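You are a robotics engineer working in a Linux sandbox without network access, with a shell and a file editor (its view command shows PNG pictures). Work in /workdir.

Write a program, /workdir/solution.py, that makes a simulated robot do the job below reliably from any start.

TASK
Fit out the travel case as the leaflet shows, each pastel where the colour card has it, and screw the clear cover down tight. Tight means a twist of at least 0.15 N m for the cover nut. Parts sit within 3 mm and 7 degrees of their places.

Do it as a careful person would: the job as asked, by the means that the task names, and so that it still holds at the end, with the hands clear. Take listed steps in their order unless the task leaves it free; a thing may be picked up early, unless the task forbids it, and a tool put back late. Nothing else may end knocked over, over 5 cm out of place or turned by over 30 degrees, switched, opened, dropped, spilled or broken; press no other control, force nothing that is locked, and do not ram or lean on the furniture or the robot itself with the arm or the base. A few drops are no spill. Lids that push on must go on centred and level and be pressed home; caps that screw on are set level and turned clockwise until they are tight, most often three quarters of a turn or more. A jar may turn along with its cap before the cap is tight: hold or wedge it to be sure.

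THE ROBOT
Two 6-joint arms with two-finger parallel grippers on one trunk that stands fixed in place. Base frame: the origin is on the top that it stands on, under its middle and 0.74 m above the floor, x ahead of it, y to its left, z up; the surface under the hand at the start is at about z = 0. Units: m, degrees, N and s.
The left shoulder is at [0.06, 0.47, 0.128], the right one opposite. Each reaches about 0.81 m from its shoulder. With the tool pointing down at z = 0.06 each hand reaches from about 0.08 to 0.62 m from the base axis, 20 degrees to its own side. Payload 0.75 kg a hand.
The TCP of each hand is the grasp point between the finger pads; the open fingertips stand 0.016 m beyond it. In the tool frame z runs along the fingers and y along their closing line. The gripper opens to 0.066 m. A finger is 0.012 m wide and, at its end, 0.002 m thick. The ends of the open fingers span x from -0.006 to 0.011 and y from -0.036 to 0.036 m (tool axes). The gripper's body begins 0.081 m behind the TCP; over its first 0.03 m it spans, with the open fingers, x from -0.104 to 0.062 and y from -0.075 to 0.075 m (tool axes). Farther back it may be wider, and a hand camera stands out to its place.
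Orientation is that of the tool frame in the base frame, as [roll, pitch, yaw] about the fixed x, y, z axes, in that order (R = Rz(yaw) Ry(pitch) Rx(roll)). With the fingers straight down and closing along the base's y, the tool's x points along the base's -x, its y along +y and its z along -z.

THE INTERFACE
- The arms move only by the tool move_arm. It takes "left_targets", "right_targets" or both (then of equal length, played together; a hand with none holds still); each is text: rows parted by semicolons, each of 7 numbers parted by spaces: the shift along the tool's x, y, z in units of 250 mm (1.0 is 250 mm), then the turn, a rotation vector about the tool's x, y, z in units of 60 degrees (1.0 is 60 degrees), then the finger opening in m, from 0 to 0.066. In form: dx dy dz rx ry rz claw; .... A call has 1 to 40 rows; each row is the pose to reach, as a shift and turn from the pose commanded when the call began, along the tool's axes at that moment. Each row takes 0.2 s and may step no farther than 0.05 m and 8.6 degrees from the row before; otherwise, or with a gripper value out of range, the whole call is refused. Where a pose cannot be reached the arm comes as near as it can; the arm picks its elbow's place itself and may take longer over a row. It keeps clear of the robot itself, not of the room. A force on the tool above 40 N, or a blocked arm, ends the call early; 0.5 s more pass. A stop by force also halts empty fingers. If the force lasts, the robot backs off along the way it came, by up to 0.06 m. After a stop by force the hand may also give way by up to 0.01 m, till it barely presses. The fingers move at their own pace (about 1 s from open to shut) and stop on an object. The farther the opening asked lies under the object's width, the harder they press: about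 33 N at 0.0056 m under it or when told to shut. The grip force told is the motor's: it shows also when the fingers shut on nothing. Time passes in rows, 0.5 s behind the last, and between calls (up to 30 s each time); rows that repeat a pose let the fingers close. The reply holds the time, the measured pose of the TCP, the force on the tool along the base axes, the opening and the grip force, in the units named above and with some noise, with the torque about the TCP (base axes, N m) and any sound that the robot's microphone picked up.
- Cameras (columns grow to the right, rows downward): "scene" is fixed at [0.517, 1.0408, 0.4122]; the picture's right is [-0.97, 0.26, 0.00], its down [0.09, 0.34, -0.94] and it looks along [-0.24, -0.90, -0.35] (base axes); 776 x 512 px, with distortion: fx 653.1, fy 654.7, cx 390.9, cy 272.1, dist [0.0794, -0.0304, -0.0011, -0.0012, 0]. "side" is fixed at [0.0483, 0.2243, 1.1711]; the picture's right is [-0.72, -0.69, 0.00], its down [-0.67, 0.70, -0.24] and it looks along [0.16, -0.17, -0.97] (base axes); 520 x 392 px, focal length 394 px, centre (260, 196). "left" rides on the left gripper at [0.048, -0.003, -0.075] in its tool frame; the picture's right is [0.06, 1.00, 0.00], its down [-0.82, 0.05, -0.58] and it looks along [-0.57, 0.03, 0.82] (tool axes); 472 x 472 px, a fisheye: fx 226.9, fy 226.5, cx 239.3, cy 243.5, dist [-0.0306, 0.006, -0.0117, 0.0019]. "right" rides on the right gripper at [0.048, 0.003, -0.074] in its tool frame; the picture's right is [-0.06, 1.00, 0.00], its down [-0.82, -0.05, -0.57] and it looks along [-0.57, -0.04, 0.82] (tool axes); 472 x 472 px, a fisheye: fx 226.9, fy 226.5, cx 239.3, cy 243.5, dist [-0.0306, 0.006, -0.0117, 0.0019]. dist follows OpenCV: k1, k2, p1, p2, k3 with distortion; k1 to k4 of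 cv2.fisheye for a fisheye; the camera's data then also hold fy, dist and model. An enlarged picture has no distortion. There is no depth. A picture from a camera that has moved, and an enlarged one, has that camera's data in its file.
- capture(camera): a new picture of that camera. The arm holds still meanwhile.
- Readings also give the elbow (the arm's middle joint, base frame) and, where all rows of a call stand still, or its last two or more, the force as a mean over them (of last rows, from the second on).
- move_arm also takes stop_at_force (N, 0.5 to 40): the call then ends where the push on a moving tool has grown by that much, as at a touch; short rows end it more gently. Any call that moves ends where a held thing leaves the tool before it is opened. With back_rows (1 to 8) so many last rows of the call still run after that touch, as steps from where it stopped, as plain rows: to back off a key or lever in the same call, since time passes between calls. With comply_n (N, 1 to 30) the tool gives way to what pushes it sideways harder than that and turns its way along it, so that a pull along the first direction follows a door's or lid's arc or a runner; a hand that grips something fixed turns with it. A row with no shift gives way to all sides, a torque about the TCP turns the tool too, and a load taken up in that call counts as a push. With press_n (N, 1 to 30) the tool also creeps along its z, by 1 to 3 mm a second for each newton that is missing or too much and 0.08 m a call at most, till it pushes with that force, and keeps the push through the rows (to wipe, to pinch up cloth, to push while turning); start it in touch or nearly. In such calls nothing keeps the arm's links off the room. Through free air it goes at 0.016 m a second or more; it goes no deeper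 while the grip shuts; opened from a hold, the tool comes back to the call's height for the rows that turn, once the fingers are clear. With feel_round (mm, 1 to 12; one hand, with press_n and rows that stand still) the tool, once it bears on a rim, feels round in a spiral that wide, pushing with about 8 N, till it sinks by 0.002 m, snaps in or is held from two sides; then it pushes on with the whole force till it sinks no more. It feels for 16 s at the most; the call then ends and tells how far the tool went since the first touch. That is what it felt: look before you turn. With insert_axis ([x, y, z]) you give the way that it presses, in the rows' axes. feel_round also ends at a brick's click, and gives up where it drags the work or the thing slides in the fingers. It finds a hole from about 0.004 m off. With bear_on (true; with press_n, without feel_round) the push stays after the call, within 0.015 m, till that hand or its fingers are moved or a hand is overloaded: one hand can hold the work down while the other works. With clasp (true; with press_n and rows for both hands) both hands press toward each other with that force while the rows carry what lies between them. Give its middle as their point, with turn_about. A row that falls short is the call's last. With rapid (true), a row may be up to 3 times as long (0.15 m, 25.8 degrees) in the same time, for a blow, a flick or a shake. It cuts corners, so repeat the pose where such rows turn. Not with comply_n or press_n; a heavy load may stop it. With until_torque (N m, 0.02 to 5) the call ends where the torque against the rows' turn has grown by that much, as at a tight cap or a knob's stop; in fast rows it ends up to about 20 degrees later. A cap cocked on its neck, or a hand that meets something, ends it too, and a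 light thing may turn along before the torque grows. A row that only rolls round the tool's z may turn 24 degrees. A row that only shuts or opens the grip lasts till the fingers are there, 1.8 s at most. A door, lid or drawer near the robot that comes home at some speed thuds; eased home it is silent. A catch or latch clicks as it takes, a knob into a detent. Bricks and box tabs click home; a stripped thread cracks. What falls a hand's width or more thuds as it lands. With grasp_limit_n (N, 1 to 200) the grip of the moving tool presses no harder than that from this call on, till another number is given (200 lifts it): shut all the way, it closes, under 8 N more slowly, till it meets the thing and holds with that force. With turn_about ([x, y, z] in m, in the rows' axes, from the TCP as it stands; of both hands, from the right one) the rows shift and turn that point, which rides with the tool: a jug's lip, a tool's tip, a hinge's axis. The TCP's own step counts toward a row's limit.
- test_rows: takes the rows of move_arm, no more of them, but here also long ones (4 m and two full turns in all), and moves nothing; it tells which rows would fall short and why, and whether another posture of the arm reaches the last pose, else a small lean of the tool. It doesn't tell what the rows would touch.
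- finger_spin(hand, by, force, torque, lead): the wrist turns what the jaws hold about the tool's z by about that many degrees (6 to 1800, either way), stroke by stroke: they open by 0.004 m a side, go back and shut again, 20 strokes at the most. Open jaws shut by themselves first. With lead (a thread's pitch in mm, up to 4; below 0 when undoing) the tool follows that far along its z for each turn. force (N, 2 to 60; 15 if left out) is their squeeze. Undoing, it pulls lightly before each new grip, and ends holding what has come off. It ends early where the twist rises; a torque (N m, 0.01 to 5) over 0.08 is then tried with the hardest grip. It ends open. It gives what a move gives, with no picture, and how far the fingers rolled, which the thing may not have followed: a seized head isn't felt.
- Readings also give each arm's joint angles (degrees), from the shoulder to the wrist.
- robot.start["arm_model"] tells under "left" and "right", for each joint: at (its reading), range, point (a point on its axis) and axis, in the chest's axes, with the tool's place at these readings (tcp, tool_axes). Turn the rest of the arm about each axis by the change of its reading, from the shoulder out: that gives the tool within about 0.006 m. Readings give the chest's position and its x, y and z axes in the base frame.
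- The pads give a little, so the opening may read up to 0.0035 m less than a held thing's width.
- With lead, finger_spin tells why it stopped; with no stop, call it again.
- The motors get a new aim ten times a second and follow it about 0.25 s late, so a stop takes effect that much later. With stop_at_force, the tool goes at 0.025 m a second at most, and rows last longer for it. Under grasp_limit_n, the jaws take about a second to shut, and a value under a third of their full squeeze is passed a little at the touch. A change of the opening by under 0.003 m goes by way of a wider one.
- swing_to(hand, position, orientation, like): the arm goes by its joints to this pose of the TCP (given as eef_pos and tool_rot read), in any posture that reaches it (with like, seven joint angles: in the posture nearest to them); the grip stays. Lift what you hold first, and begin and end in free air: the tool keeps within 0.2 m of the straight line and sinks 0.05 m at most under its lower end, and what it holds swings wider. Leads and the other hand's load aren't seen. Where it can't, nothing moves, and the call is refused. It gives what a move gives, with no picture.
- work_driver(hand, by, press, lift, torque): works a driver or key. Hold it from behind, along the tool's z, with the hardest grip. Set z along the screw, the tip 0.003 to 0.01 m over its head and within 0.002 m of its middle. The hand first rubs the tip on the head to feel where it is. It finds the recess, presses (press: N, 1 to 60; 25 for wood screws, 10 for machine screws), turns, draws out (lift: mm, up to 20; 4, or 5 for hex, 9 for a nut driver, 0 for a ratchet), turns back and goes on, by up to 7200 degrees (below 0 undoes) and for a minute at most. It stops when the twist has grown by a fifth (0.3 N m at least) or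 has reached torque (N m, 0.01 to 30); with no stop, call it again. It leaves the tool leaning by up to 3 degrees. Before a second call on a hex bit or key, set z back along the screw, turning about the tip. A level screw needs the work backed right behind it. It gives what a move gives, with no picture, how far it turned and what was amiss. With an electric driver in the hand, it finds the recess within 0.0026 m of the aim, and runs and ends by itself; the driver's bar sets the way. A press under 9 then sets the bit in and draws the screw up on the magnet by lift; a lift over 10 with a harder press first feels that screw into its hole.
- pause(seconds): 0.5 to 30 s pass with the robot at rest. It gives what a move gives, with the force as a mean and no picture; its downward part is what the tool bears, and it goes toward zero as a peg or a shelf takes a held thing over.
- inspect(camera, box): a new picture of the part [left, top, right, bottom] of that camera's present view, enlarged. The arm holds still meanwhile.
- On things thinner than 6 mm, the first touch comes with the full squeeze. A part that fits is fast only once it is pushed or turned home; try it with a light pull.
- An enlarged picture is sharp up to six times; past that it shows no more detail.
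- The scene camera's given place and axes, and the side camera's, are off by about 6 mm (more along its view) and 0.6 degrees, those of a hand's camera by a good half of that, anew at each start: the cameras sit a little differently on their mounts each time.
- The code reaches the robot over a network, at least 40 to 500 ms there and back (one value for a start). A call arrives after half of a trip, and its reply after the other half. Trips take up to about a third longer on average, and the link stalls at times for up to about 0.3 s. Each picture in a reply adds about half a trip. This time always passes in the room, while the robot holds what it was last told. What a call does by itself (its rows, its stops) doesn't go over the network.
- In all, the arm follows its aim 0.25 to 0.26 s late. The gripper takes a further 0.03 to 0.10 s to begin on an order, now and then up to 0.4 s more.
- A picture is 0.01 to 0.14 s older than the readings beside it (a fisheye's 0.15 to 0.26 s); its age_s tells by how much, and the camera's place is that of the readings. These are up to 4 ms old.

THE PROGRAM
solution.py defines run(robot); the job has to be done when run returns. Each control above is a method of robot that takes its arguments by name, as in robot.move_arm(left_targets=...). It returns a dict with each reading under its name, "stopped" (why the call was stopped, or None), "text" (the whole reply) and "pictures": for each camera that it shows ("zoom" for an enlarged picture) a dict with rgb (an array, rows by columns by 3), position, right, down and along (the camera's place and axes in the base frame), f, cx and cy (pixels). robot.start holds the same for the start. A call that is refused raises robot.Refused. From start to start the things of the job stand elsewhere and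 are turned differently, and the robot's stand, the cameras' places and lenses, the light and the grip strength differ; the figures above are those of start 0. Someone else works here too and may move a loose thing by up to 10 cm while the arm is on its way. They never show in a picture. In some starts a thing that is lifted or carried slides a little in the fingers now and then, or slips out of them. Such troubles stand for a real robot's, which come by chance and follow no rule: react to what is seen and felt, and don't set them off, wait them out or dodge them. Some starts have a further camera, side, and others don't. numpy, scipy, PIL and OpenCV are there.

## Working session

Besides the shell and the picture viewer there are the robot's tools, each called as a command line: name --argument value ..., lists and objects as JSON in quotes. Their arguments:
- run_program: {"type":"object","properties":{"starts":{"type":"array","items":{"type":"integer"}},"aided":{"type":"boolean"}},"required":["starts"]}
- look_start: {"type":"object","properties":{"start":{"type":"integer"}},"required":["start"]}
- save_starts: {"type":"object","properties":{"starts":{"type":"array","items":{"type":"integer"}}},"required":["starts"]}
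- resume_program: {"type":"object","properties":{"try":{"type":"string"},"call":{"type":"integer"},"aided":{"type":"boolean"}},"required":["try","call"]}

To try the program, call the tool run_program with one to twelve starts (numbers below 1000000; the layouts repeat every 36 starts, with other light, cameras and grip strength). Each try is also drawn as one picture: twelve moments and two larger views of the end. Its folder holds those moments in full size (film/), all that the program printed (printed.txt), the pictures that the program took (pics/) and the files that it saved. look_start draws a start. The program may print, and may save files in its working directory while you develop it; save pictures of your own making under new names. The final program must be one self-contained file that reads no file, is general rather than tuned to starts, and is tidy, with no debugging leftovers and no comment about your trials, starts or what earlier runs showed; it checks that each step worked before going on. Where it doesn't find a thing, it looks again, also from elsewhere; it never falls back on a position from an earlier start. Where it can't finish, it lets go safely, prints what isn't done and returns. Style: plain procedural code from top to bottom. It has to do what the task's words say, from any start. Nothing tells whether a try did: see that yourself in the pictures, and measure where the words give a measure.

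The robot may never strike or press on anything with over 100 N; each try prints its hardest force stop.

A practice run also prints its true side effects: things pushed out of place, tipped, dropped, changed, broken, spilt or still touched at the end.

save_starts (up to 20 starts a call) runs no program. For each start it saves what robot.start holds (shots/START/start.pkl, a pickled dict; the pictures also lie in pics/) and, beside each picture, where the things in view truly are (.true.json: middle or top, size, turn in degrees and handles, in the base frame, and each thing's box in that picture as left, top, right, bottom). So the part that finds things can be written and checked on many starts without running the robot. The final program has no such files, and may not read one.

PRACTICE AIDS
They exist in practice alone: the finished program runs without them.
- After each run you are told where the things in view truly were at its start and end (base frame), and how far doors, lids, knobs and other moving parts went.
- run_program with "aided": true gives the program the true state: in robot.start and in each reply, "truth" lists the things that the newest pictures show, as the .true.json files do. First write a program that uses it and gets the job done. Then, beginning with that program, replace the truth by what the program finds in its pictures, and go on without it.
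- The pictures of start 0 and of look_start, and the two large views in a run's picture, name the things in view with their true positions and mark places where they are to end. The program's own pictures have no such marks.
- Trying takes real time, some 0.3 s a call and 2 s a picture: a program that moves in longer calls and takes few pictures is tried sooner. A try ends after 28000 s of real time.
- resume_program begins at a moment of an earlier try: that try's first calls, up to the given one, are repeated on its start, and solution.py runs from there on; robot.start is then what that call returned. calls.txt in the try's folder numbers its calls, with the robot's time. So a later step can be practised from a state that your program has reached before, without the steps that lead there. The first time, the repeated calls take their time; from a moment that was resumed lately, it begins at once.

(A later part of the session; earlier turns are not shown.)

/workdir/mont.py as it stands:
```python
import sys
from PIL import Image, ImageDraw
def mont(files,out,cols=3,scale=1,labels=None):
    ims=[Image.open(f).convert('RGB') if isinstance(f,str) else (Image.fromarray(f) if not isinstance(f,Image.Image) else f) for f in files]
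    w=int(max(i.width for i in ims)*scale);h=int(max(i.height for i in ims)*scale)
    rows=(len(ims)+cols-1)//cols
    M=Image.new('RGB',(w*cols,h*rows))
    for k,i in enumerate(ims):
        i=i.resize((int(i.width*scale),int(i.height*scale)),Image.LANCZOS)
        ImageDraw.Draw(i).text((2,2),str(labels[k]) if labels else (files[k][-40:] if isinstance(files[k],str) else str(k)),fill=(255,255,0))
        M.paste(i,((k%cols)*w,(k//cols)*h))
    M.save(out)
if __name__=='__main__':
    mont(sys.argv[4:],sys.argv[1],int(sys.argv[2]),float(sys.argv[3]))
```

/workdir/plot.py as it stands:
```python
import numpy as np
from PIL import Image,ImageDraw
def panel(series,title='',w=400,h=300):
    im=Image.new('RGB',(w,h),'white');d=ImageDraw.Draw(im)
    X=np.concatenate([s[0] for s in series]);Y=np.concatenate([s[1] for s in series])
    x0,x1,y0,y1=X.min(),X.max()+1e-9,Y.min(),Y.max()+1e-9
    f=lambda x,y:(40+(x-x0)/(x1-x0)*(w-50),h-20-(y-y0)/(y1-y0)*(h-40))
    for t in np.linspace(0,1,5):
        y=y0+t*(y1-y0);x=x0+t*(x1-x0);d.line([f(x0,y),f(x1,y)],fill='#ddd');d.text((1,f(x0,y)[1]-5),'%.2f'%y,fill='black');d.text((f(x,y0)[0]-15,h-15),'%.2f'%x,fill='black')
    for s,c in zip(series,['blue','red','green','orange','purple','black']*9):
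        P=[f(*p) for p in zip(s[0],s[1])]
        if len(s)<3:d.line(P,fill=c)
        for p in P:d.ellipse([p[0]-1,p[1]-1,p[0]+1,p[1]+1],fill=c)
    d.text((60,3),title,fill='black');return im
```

View /workdir/v/a.png

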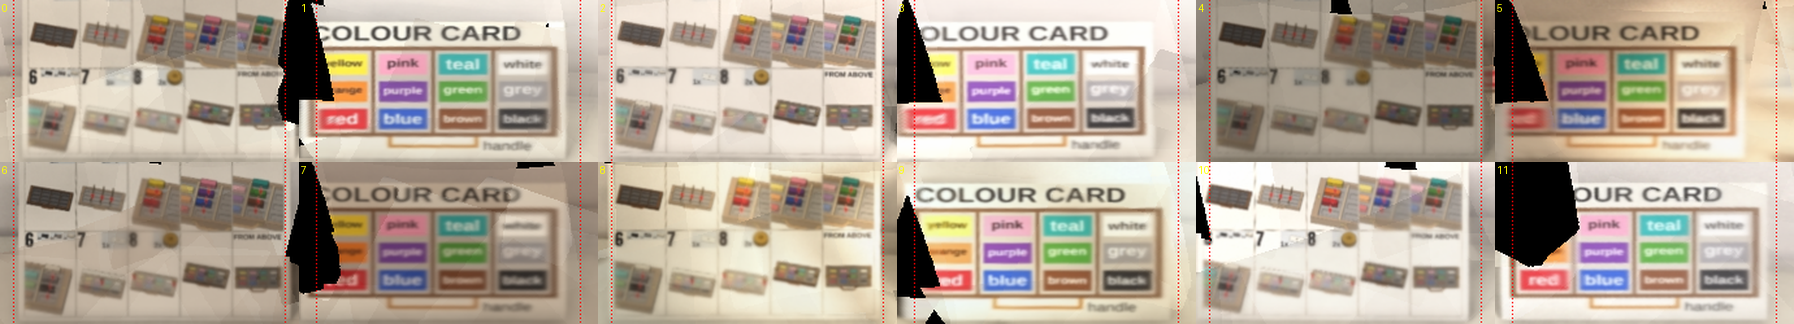

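```bash
cd /workdir; ls; wc -l src/*.py exp.py dev.py lib.py; cat build.sh
```

```text
CO.pkl
FI.pkl
V3.pkl
W.pkl
build.sh
dev.py
devlib.py
exp.py
exphead.py
fing.py
kin.py
lib.py
mont.py
mounts.pkl
old
pics
plot.py
runs
sf.py
shots
solution.py
src
start0
t1.py
t2.py
t3.py
t4.py
v
vis0.py
   20 src/00_head.py
   61 src/10_geometry.py
   51 src/20_arm.py
  114 src/30_motion.py
  139 src/40_vision.py
   91 src/50_shapes.py
   93 src/55_calibration.py
  178 src/60_find.py
   55 exp.py
   31 dev.py
   36 lib.py
  869 total
#!/bin/bash
# build.sh dev [exp.py] | final
cd /workdir
join(){ for f in "$@"; do cat $f; echo; echo; done; }
if [ "$1" = final ]; then join src/*.py | grep -v '#D$' | python3 -c "import sys;print(sys.stdin.read().rstrip())" > solution.py
else (join src/*.py $2; cat dev.py) > solution.py; fi
python3 -c "import ast;ast.parse(open('/workdir/solution.py').read())" && wc -l solution.py
```

```bash
cd /workdir; cat src/00_head.py src/10_geometry.py src/20_arm.py src/30_motion.py
```

```text
"""Fit out the travel case: three dividers, twelve pastels, the clear cover and its two nuts.

The hand cameras find everything by fitting the edges of known shapes. Each arm is calibrated against the case, and
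each part is lined up with its place in a picture that shows both. Lengths are in m, poses are 4 x 4 matrices.
"""
import itertools

import cv2
import numpy as np
from numpy.linalg import inv, norm
from scipy import ndimage
from scipy.optimize import least_squares, linear_sum_assignment, minimize
from scipy.spatial.transform import Rotation

MM = 0.001
DEG = np.pi / 180


class Trouble(Exception):
    """A step did not work as planned."""
# ---------------------------------------------------------------- geometry

def shift(x=0.0, y=0.0, z=0.0):
    pose = np.eye(4)
    pose[:3, 3] = x, y, z
    return pose


def turn(axis, angle):
    """A turn about the x, y or z axis, in radians."""
    i, j = {"x": (1, 2), "y": (2, 0), "z": (0, 1)}[axis]
    pose = np.eye(4)
    pose[i, i] = pose[j, j] = np.cos(angle)
    pose[j, i] = np.sin(angle)
    pose[i, j] = -pose[j, i]
    return pose


def flat(x, y, z=0.0, yaw=0.0):
    return shift(x, y, z) @ turn("z", yaw)


def down(x, y, z, yaw=0.0, lean=0.0):
    """A tool pose with the fingers down. The camera looks toward yaw, and lean tips the fingers that way too."""
    return flat(x, y, z, yaw) @ turn("y", np.pi - lean)


def twist(six):
    pose = shift(*six[:3])
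    pose[:3, :3] = cv2.Rodrigues(np.array(six[3:6], float))[0]
    return pose


def untwist(pose):
    return np.r_[pose[:3, 3], Rotation.from_matrix(pose[:3, :3]).as_rotvec()]


def apply(pose, points):
    return np.asarray(points) @ pose[:3, :3].T + pose[:3, 3]


def yaw_of(pose):
    return np.arctan2(pose[1, 0], pose[0, 0])


def level(pose, z):
    return flat(pose[0, 3], pose[1, 3], z, yaw_of(pose))


def wrap(angle, period=2 * np.pi):
    return (angle + period / 2) % period - period / 2


def apart(a, b):
    """The level distance between two poses."""
    return norm(a[:2, 3] - b[:2, 3])


def spread(millimetres, degrees):
    """How uncertain a pose is along and about its three axes."""
    return np.r_[np.ones(3) * millimetres * MM, np.ones(3) * degrees * DEG]
# ---------------------------------------------------------------- the arm as a model
# Joints, in radians: waist, shoulder (from upright), elbow, forearm roll, wrist pitch, tool roll.

UPPER_ARM, FOREARM, HAND = 0.3059, 0.3, 0.19975


def tool_pose(arm, q):
    return (shift(*arm["shoulder"]) @ turn("z", q[0]) @ turn("y", q[1]) @ shift(z=UPPER_ARM) @ turn("y", q[2])
            @ shift(z=FOREARM) @ turn("z", q[3]) @ turn("y", q[4]) @ turn("z", q[5]) @ shift(z=HAND))


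def joints(arm, pose):
    x, y, z = pose[:3, 3] - HAND * pose[:3, 2] - arm["shoulder"]
    elbow = np.arccos(np.clip((x * x + y * y + z * z - UPPER_ARM ** 2 - FOREARM ** 2) / (2 * UPPER_ARM * FOREARM), -1, 1))
    waist = np.arctan2(y, x)
    shoulder = np.arctan2(np.hypot(x, y), z) - np.arctan2(FOREARM * np.sin(elbow), UPPER_ARM + FOREARM * np.cos(elbow))
    wrist = turn("y", -shoulder - elbow) @ turn("z", -waist) @ pose
    return np.array([waist, shoulder, elbow, np.arctan2(wrist[1, 2], wrist[0, 2]),
                     np.arccos(np.clip(wrist[2, 2], -1, 1)), np.arctan2(wrist[2, 1], -wrist[2, 0])])


def loads(q):
    """The weight on each joint, as a share of that with the arm stretched out."""
    upper, fore, hand = np.sin([q[1], q[1] + q[2], q[1] + q[2] + q[4]])
    return np.array([0, 0.55 * upper + 0.38 * fore + 0.07 * hand, 0.85 * fore + 0.15 * hand, 0, hand, 0])


def true_pose(arm, reading):
    """Where the tool really is when the motors read this pose."""
    q = joints(arm, reading)
    errors = arm["errors"]
    return shift(*errors[12:15]) @ tool_pose(arm, q + errors[:6] + errors[6:12] * loads(q))


def reading_for(arm, pose):
    """What the motors read when the tool really is at this pose."""
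    errors = arm["errors"]
    q = joints(arm, shift(*-errors[12:15]) @ pose) - errors[:6]
    return tool_pose(arm, q - errors[6:12] * loads(q))


def camera_mount(arm):
    return twist(arm["errors"][15:]) @ arm["mount"]


def new_arm(name):
    """Its errors are six joint offsets, six bends under load, the shift of its base and six of the camera's mount."""
    side = 1 if name == "left" else -1
    return {"name": name, "side": side, "shoulder": np.array([0.06, 0.47 * side, 0.128]), "errors": np.zeros(21),
            "mount": flat(48 * MM, -3 * MM * side, -74.7 * MM, (90 - 3.43 * side) * DEG) @ turn("x", -35.1 * DEG),
            "sightings": [], "slack": np.zeros(6)}
# ---------------------------------------------------------------- moving

OPEN = 0.066
SAG = np.array([0, 1.65, 0.65, 0, 0, 0]) * DEG
STICTION = np.array([0.27, 0.55, 0.38, 0.05, 0.07, 0.27]) * DEG


def note(arm, reply):
    name = arm["name"]
    arm["reading"] = shift(*reply[name + "_eef_pos"])
    arm["reading"][:3, :3] = Rotation.from_euler("xyz", reply[name + "_tool_rot"], degrees=True).as_matrix()
    arm["width"] = reply[name + "_grip_width"]
    arm["push"] = reply.get(name + "_mean force", reply[name + "_force"])[2]
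    return reply


def tool_of(arm):
    return true_pose(arm, arm["reading"])


def slack_after(arm, command):
    """How far each joint trails through its stiction, once this command has followed the present one."""
    return np.clip(arm["slack"] + joints(arm, command) - joints(arm, arm["command"]), -STICTION, STICTION)


def send(arm, commands, **options):
    """Play commanded poses. After an early stop the command is known only roughly, till the arm is synchronised."""
    for first in range(0, len(commands), 40):
        part = commands[first:first + 40]
        rows = [[*untwist(inv(arm["command"]) @ pose) / spread(250, 60), arm["opening"]] for pose in part]
        targets = {arm["name"] + "_targets": ";".join(" ".join(f"{value:.6f}" for value in row) for row in rows)}
        reply = note(arm, arm["robot"].move_arm(**targets, **options))
        for pose in part:
            arm["slack"], arm["command"] = slack_after(arm, pose), pose
        if reply["stopped"]:
            arm["command"], arm["in step"] = command_for(arm, tool_of(arm)), False
            raise Trouble(reply["stopped"])
    return reply


def command_for(arm, pose):
    """The command that brings the tool down to this pose."""
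    q = joints(arm, reading_for(arm, pose))
    return tool_pose(arm, q - SAG * loads(q) + STICTION * [0, 1, 1, 0, 0, 0])


def swing(arm, pose):
    """Give the arm an absolute command, which the rows that follow build on."""
    command = command_for(arm, pose)
    angles = Rotation.from_matrix(command[:3, :3]).as_euler("xyz", degrees=True)
    reply = note(arm, arm["robot"].swing_to(hand=arm["name"], position=command[:3, 3].tolist(), orientation=angles.tolist()))
    arm["command"], arm["in step"] = command, not reply["stopped"]


def paced(path, step, degrees=7.0):
    """Poses along a path, a function on 0 to 1, that lie at most a step apart."""
    for count in itertools.count(1):
        poses = [path(k / count) for k in range(count + 1)]
        moves = (untwist(inv(a) @ b) for a, b in zip(poses, poses[1:]))
        if all(norm(move[:3]) <= step and norm(move[3:]) <= degrees * DEG for move in moves):
            return poses[1:]


def straight(start, end, step):
    move = untwist(inv(start) @ end)
    return paced(lambda share: start @ twist(move * share), step)


def by_joints(arm, start, end, step):
    first, last = joints(arm, start), joints(arm, end)
    return paced(lambda share: tool_pose(arm, first + (last - first) * share), step)


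def glide(arm, pose, step=0.012):
    command = command_for(arm, pose)
    send(arm, straight(arm["command"], command, step) + [command] * 2)


def nudge(arm, move, yaw=0.0):
    """Shift and turn the tool by a little, with a command that first takes up the stiction of each joint."""
    command = arm["command"]
    offset = joints(arm, arm["reading"]) - joints(arm, command) + arm["slack"]
    for _ in range(60):
        reached = tool_pose(arm, joints(arm, command) + offset - slack_after(arm, command))
        command = shift(*0.4 * (move - (reached - arm["reading"])[:3, 3])) @ command
        if yaw:
            command = command @ turn("z", -0.4 * (yaw - yaw_of(reached @ inv(arm["reading"]))))
    send(arm, straight(arm["command"], command, 4 * MM) + [command] * 2)


def set_fingers(arm, opening, squeeze=200):
    arm["opening"] = opening
    send(arm, [arm["command"]] * 4, grasp_limit_n=squeeze)


def lower(arm, grip, goal, entry, play):
    """Lower what the tool holds at the grip (a pose in its frame) to the goal in short steps, steering all the way.
    Below the height of the entry it has only so much play. Gives how far above the goal it stopped."""
    for _ in range(45):
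        part = tool_of(arm) @ grip
        off, yaw = (goal - part)[:3, 3], yaw_of(goal @ inv(part))
        above_entry = part[2, 3] - entry
        dbg("  lower", off / MM, round(yaw / DEG, 2), arm["push"], round(above_entry / MM, 1))  #D
        if off[2] > -0.3 * MM or arm["push"] > TOUCH:
            break
        drop = min(max(1.5 * MM, 0.35 * above_entry), 0.5 * MM - off[2])
        if -0.5 * MM < above_entry < 2.5 * MM and norm(off[:2]) > 0.7 * play:
            drop = 0.4 * MM
        elif above_entry < -2 * MM:
            drop = min(4 * MM, max(1.5 * MM, -0.6 * off[2]))
        gain = 0.8 if norm(off[:2]) > 1.2 * MM else 0.55
        nudge(arm, np.r_[gain * off[:2], -drop], 0.7 * yaw if abs(yaw) > 0.25 * DEG and above_entry > 0 else 0)
    return -off[2]
TOUCH = 4.5
```

```bash
cd /workdir; cat src/40_vision.py src/50_shapes.py
```

```text
# ---------------------------------------------------------------- fitting known shapes to pictures
# A view is a picture with its lens, its camera pose and, as "free", each pixel's distance from what hides the scene.
# Edges are rows of a point and its direction. Boxes are rows of x, x, y, y, z, z and a number for the material.

def project(view, points):
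    """The pixels of points in the base frame."""
    x, y, z = np.moveaxis(apply(inv(view["camera"]), points), -1, 0)
    if view.get("model") == "fisheye":
        radius = np.hypot(x, y) + 1e-12
        angle = np.minimum(np.arctan2(radius, z), 1.45)
        scale = angle * np.polyval([*view["dist"][::-1], 1], angle ** 2) / radius
    else:
        scale = 1 / np.maximum(z, 1e-3)
    return np.stack([view["f"] * x * scale + view["cx"], view.get("fy", view["f"]) * y * scale + view["cy"]], -1) - 0.5


def sample(image, pixels, method=cv2.INTER_LINEAR):
    grid = np.float32(pixels).reshape(len(pixels), -1, 2)
    return cv2.remap(image, grid, None, method).reshape(pixels.shape[:-1] + image.shape[2:])


def masked(view, bodies):
    """The view without what lies behind these convex bodies, each given by points on its edges."""
    free = np.uint8(view["free"] > 0)
    for points in bodies:
        pixels = project(view, points)
        cv2.fillConvexPoly(free, cv2.convexHull(np.int32(np.clip(pixels, -2e4, 2e4).round())), 0)
    return {**view, "free": cv2.distanceTransform(free, cv2.DIST_L2, 3)}


def line_edges(start, end, count):
    along = np.subtract(end, start)
    points = start + along * ((np.arange(count) + 0.5) / count)[:, None]
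    return np.c_[points, np.tile(along / norm(along), (count, 1))]


def ring_edges(radius, z, count):
    angle = np.arange(count) * 2 * np.pi / count
    return np.c_[radius * np.cos(angle), radius * np.sin(angle), z + 0 * angle, -np.sin(angle), np.cos(angle), 0 * angle]


def box_edges(boxes, step):
    """The ridges of a body built of boxes, and the seams between its materials, lifted just off the surface."""
    low, high, material = boxes[:, 0:6:2], boxes[:, 1:6:2], boxes[:, 6]
    found = []
    for box, axis, first, second in itertools.product(boxes[material > 0], range(3), (0, 1), (0, 1)):
        start, end = (box[np.roll([side, first, second], axis) + [0, 2, 4]] for side in (0, 1))
        edges = line_edges(start, end, max(1, round(norm(end - start) / step)))
        around = np.roll([[0, 1, 1], [0, 1, -1], [0, -1, -1], [0, -1, 1]], axis, 1) * 1e-6
        probes = edges[:, None, None, :3] + around[:, None]
        inside = ((probes > low) & (probes < high)).all(3)
        solid = inside.any(2)
        kinds = np.ma.array(material[inside.argmax(2)], mask=~solid)
        keep = (solid.sum(1) == 1) | (solid.sum(1) < 4) & np.ma.filled(kinds.min(1) != kinds.max(1), False)
        edges[:, :3] += ~solid @ around
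        found.append(edges[keep])
    return np.concatenate(found)


def unhidden(edges, boxes, eye):
    points = edges[:, None, :3]
    ray = eye - points + 1e-12
    near, far = (boxes[:, 0:6:2] - points) / ray, (boxes[:, 1:6:2] - points) / ray
    enter, leave = np.minimum(near, far).max(2), np.maximum(near, far).min(2)
    return edges[~((enter < leave) & (leave > 0) & (enter < 1)).any(1)]


def eye_in(view, pose):
    return (inv(pose) @ view["camera"])[:3, 3]


def edge_profiles(view, edges, pose, reach):
    """For each edge point in sight, the colour gradient across the edge at every half pixel within reach, and
    how far the edge moves across itself as the pose changes."""
    pixels = project(view, apply(pose, edges[:, :3]))
    seen = sample(view["free"], pixels) > 2.5
    if seen.sum() < 6:
        return np.zeros((0, 4 * reach + 1, 3)), np.zeros((0, 6)), seen & False
    points, along, pixels = edges[seen, :3], edges[seen, 3:], pixels[seen]
    moved = (project(view, apply(pose, points[:, None] + 1e-5 * np.eye(3))) - pixels[:, None]) / 1e-5
    tangent = np.einsum("nk,nkj->nj", along, moved)
    tangent /= norm(tangent, axis=1)[:, None] + 1e-9
    normal = tangent[:, ::-1] * [-1, 1]
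    by_shift = np.einsum("nkj,nj->nk", moved, normal)
    across = pixels[:, None] + normal[:, None] * np.arange(-reach - 0.5, reach + 0.6, 0.5)[:, None]
    colours = sum(sample(view["image"], across + side * tangent[:, None], cv2.INTER_CUBIC) for side in (-1.2, 0, 1.2)) / 3
    gradient = (colours[:, 2:] - colours[:, :-2]) * (sample(view["free"], across)[:, 1:-1, None] > 1.5)
    return gradient, np.c_[by_shift, np.cross(points, by_shift)], seen


def search_pose(views, shape, pose, doubt, reach):
    """The pose, within about the doubt, that lays most edges of the shape on edges of the pictures."""
    profiles = [edge_profiles(view, shape(eye_in(view, pose)), pose, reach)[:2] for view in views]
    gradient, jacobian = (np.concatenate(part) for part in zip(*profiles))
    if not len(gradient):
        return pose
    skip = len(gradient) // 500 + 1
    strength, jacobian = norm(gradient[::skip], axis=2), jacobian[::skip] * doubt * 2
    strength = np.sqrt(strength + 4)
    strength -= strength.mean(1)[:, None]
    random = np.random.default_rng(0)
    stiffness = jacobian.T @ jacobian / len(jacobian)
    best = np.zeros((1, 6))
    for width in np.geomspace(1.5 * reach, 1, 6):
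        scatter = inv(np.eye(6) + stiffness / width ** 2 * 3)
        tries = np.r_[best, best[random.integers(len(best), size=1200)] + random.multivariate_normal(np.zeros(6), scatter, 1200)]
        smooth = np.pad(ndimage.gaussian_filter1d(strength, width / 3, axis=1, mode="constant"), ((0, 0), (1, 1)))
        index = np.clip(np.rint(tries @ jacobian.T).astype(int) + 2 * reach + 1, 0, 4 * reach + 2)
        score = smooth[np.arange(len(smooth)), index].mean(1) - 0.01 * (tries ** 2).sum(1)
        best = tries[np.argsort(-score)[:40]]
    return pose @ twist(best[0] * doubt)


def fit_pose(views, shape, expected, doubt, searches=(), reaches=(3, 2, 2)):
    """Fit a shape, a function from the eye's place to the edges seen from there. Gives the pose, its covariance, the
    number of edge points in sight and the share of them that the pictures confirm."""
    pose = expected
    for reach in searches:
        pose = search_pose(views, shape, pose, doubt, reach)
    shapes = [shape(eye_in(view, pose)) for view in views]
    for reach in reaches:
        profiles = [edge_profiles(view, edges, pose, reach)[:2] for view, edges in zip(views, shapes)]
        gradient, jacobian = (np.concatenate(part) for part in zip(*profiles))
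        strength = norm(gradient, axis=2)
        before, here, after = strength[:, :-2], strength[:, 1:-1], strength[:, 2:]
        places = np.arange(-reach + 0.5, reach, 0.5)
        peaks = here * (here > before) * (here >= after)
        pick = np.arange(len(peaks)), (peaks * np.exp(-(places / reach) ** 2)).argmax(1)
        offset = (places + 0.25 * (before - after) / np.minimum(before - 2 * here + after, -1e-6))[pick]
        trust = np.clip((peaks[pick] - 1.5) / 8, 0, 1)
        offset = np.where(trust > 0, offset, reach)
        strayed, step = untwist(inv(expected) @ pose), np.zeros(6)
        for _ in range(6):
            weight = trust / (1 + ((offset - jacobian @ step) / (reach / 4)) ** 2)
            covariance = inv(jacobian.T @ (jacobian * weight[:, None]) + np.diag(doubt ** -2))
            step = covariance @ (jacobian.T @ (weight * offset) - strayed / doubt ** 2)
        pose = pose @ twist(step)
    confirmed = (abs(offset - jacobian @ step) < 0.7) * np.minimum(4 * trust, 1)
    return {"pose": pose, "covariance": covariance, "count": len(offset), "share": confirmed.sum() / max(len(offset), 1)}
# ---------------------------------------------------------------- the shapes of the things, each about its foot's middle

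BAY_Y = np.array([99.15, 33.05, -33.05, -99.15]) * MM
ROW_X = np.array([-34, 0, 34]) * MM
SLOT_Y = np.array([66.15, 0, -66.15]) * MM
STUD_Y = np.array([138.5, -138.5]) * MM
SLOT_FLOOR, POCKET_FLOOR, FOAM_TOP, CASE_TOP, STUD_TOP = np.array([7, 10, 16, 30, 47]) * MM

TRAY_FLOOR, RACK_FLOOR = 4 * MM, 4 * MM
SIZE = {kind: np.array(size) * MM for kind, size in {
    "pastel": (45, 17, 17), "divider": (126, 5, 22.6), "nut": (23, 23, 14.5), "knob": (22, 22, 22),
    "cover": (295, 137, 3), "tray": (212, 248, 12), "rack": (70, 88, 12)}.items()}


def boxes_mm(*rows):
    return np.array([[*sorted(row[0:2]), *sorted(row[2:4]), *row[4:]] for row in rows], float) * np.r_[[MM] * 6, 1]


def build_case():
    table, wood, foam, cradle = range(4)
    rows = [(-999, 999, -999, 999, -10, 0, table), (-68.5, 68.5, -147.5, 147.5, 0, 7, wood),
            (69.8, 81.6, -148.8, 148.8, 0, 10, cradle)]
    walls = (129.5, 69.25, 63.05, 3.1, -3.1, -63.05, -69.25, -129.5)
    ribs = (-59.5, -43.7, -24.3, -9.7, 9.7, 24.3, 43.7, 59.5)
    for side in (1, -1):
        rows += [(-68.5, 68.5, 129.5 * side, 147.5 * side, 7, 30, wood), (63.6 * side, 68.5 * side, -129.5, 129.5, 7, 30, wood),
                 (-81.6, 81.6, 148.8 * side, 160.8 * side, 0, 10, cradle), (-81.6, -69.8, 119 * side, 148.8 * side, 0, 10, cradle)]
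        rows += [(59.5 * side, 63.6 * side, *walls[k:k + 2], 7, 30, wood) for k in (0, 2, 4, 6)]
    for y, left, right in zip(BAY_Y / MM, walls[::2], walls[1::2]):
        rows += [(-59.5, 59.5, left, y + 23.7, 7, 16, foam), (-59.5, 59.5, y - 23.7, right, 7, 16, foam),
                 (-59.5, 59.5, y - 23.7, y + 23.7, 7, 10, foam)]
        rows += [(*ribs[k:k + 2], y - 23.7, y + 23.7, 10, 16, foam) for k in (0, 2, 4, 6)]
    return boxes_mm(*rows)


CASE_BOXES = build_case()
CASE_EDGES = box_edges(CASE_BOXES, 4 * MM)


def finger_points(opening, side, *points):
    return (np.array(points) * MM + [0, opening / 2, 0]) * [1, side, 1]


def finger_edges(opening):
    """The outline of both fingers as the hand camera sees it, in the tool's frame."""
    lines = (((9.37, 0.23, 14.6), (15.4, 13.4, -15.4), 30), ((8, 0, 15.8), (0, 0, 15.8), 8),
             ((-1.75, 0.08, 14.6), (-16.8, 4.26, -27.4), 40))
    return np.concatenate([line_edges(*finger_points(opening, side, start, end), count)[1:]
                           for side in (1, -1) for start, end, count in lines])


def finger_bodies(opening):
    """Convex pieces that cover the fingers in the hand camera's picture, in the tool's frame."""
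    pieces = (((9.4, 0, 16), (-2, 0, 16), (-29, 6, -63), (17, 16, -21), (-29, 40, -63)),
              ((18, 9, -26), (18, 120, -26), (-30, 120, -90), (-30, 6, -90)))
    return [finger_points(opening, side, *piece) for side in (1, -1) for piece in pieces]


def case_shape(world):
    """The case's edges, less those behind the parts that are already in it."""
    boxes = np.concatenate([CASE_BOXES, boxes_mm((-105, -68.6, -62, 62, 0, 22, 0)), *world["fitted"].values()])
    return lambda eye: unhidden(CASE_EDGES, boxes, eye)


def solid(kind):
    length, width, height = SIZE[kind] / MM
    return boxes_mm((-length / 2, length / 2, -width / 2, width / 2, 0, height, 1))


def block_shape(kind, step):
    edges = box_edges(solid(kind), step)
    return lambda eye: unhidden(edges, solid(kind), eye)


def round_shape(kind, foot, hole=None):
    """An upright cylinder whose side begins at the height of its foot."""
    radius, top = SIZE[kind][0] / 2, SIZE[kind][2]

    def edges(eye):
        low = ring_edges(radius, foot, 40)
        parts = [ring_edges(radius, top, 40), low[low[:, :2] @ eye[:2] > radius ** 2]]
        if norm(eye[:2]) > 2 * radius:
            for angle in np.arctan2(eye[1], eye[0]) + np.arccos(radius / norm(eye[:2])) * np.array([1, -1]):
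                parts.append(line_edges(*apply(turn("z", angle), [[radius, 0, foot], [radius, 0, top]]), 4))
        return np.concatenate(parts + ([ring_edges(hole, top, 14)] if hole else []))

    return edges


SHAPE = {"pastel": block_shape("pastel", 2.5 * MM), "divider": block_shape("divider", 2 * MM),
         "cover": block_shape("cover", 3 * MM), "nut": round_shape("nut", 4.5 * MM, 3.3 * MM), "knob": round_shape("knob", 3 * MM)}
```

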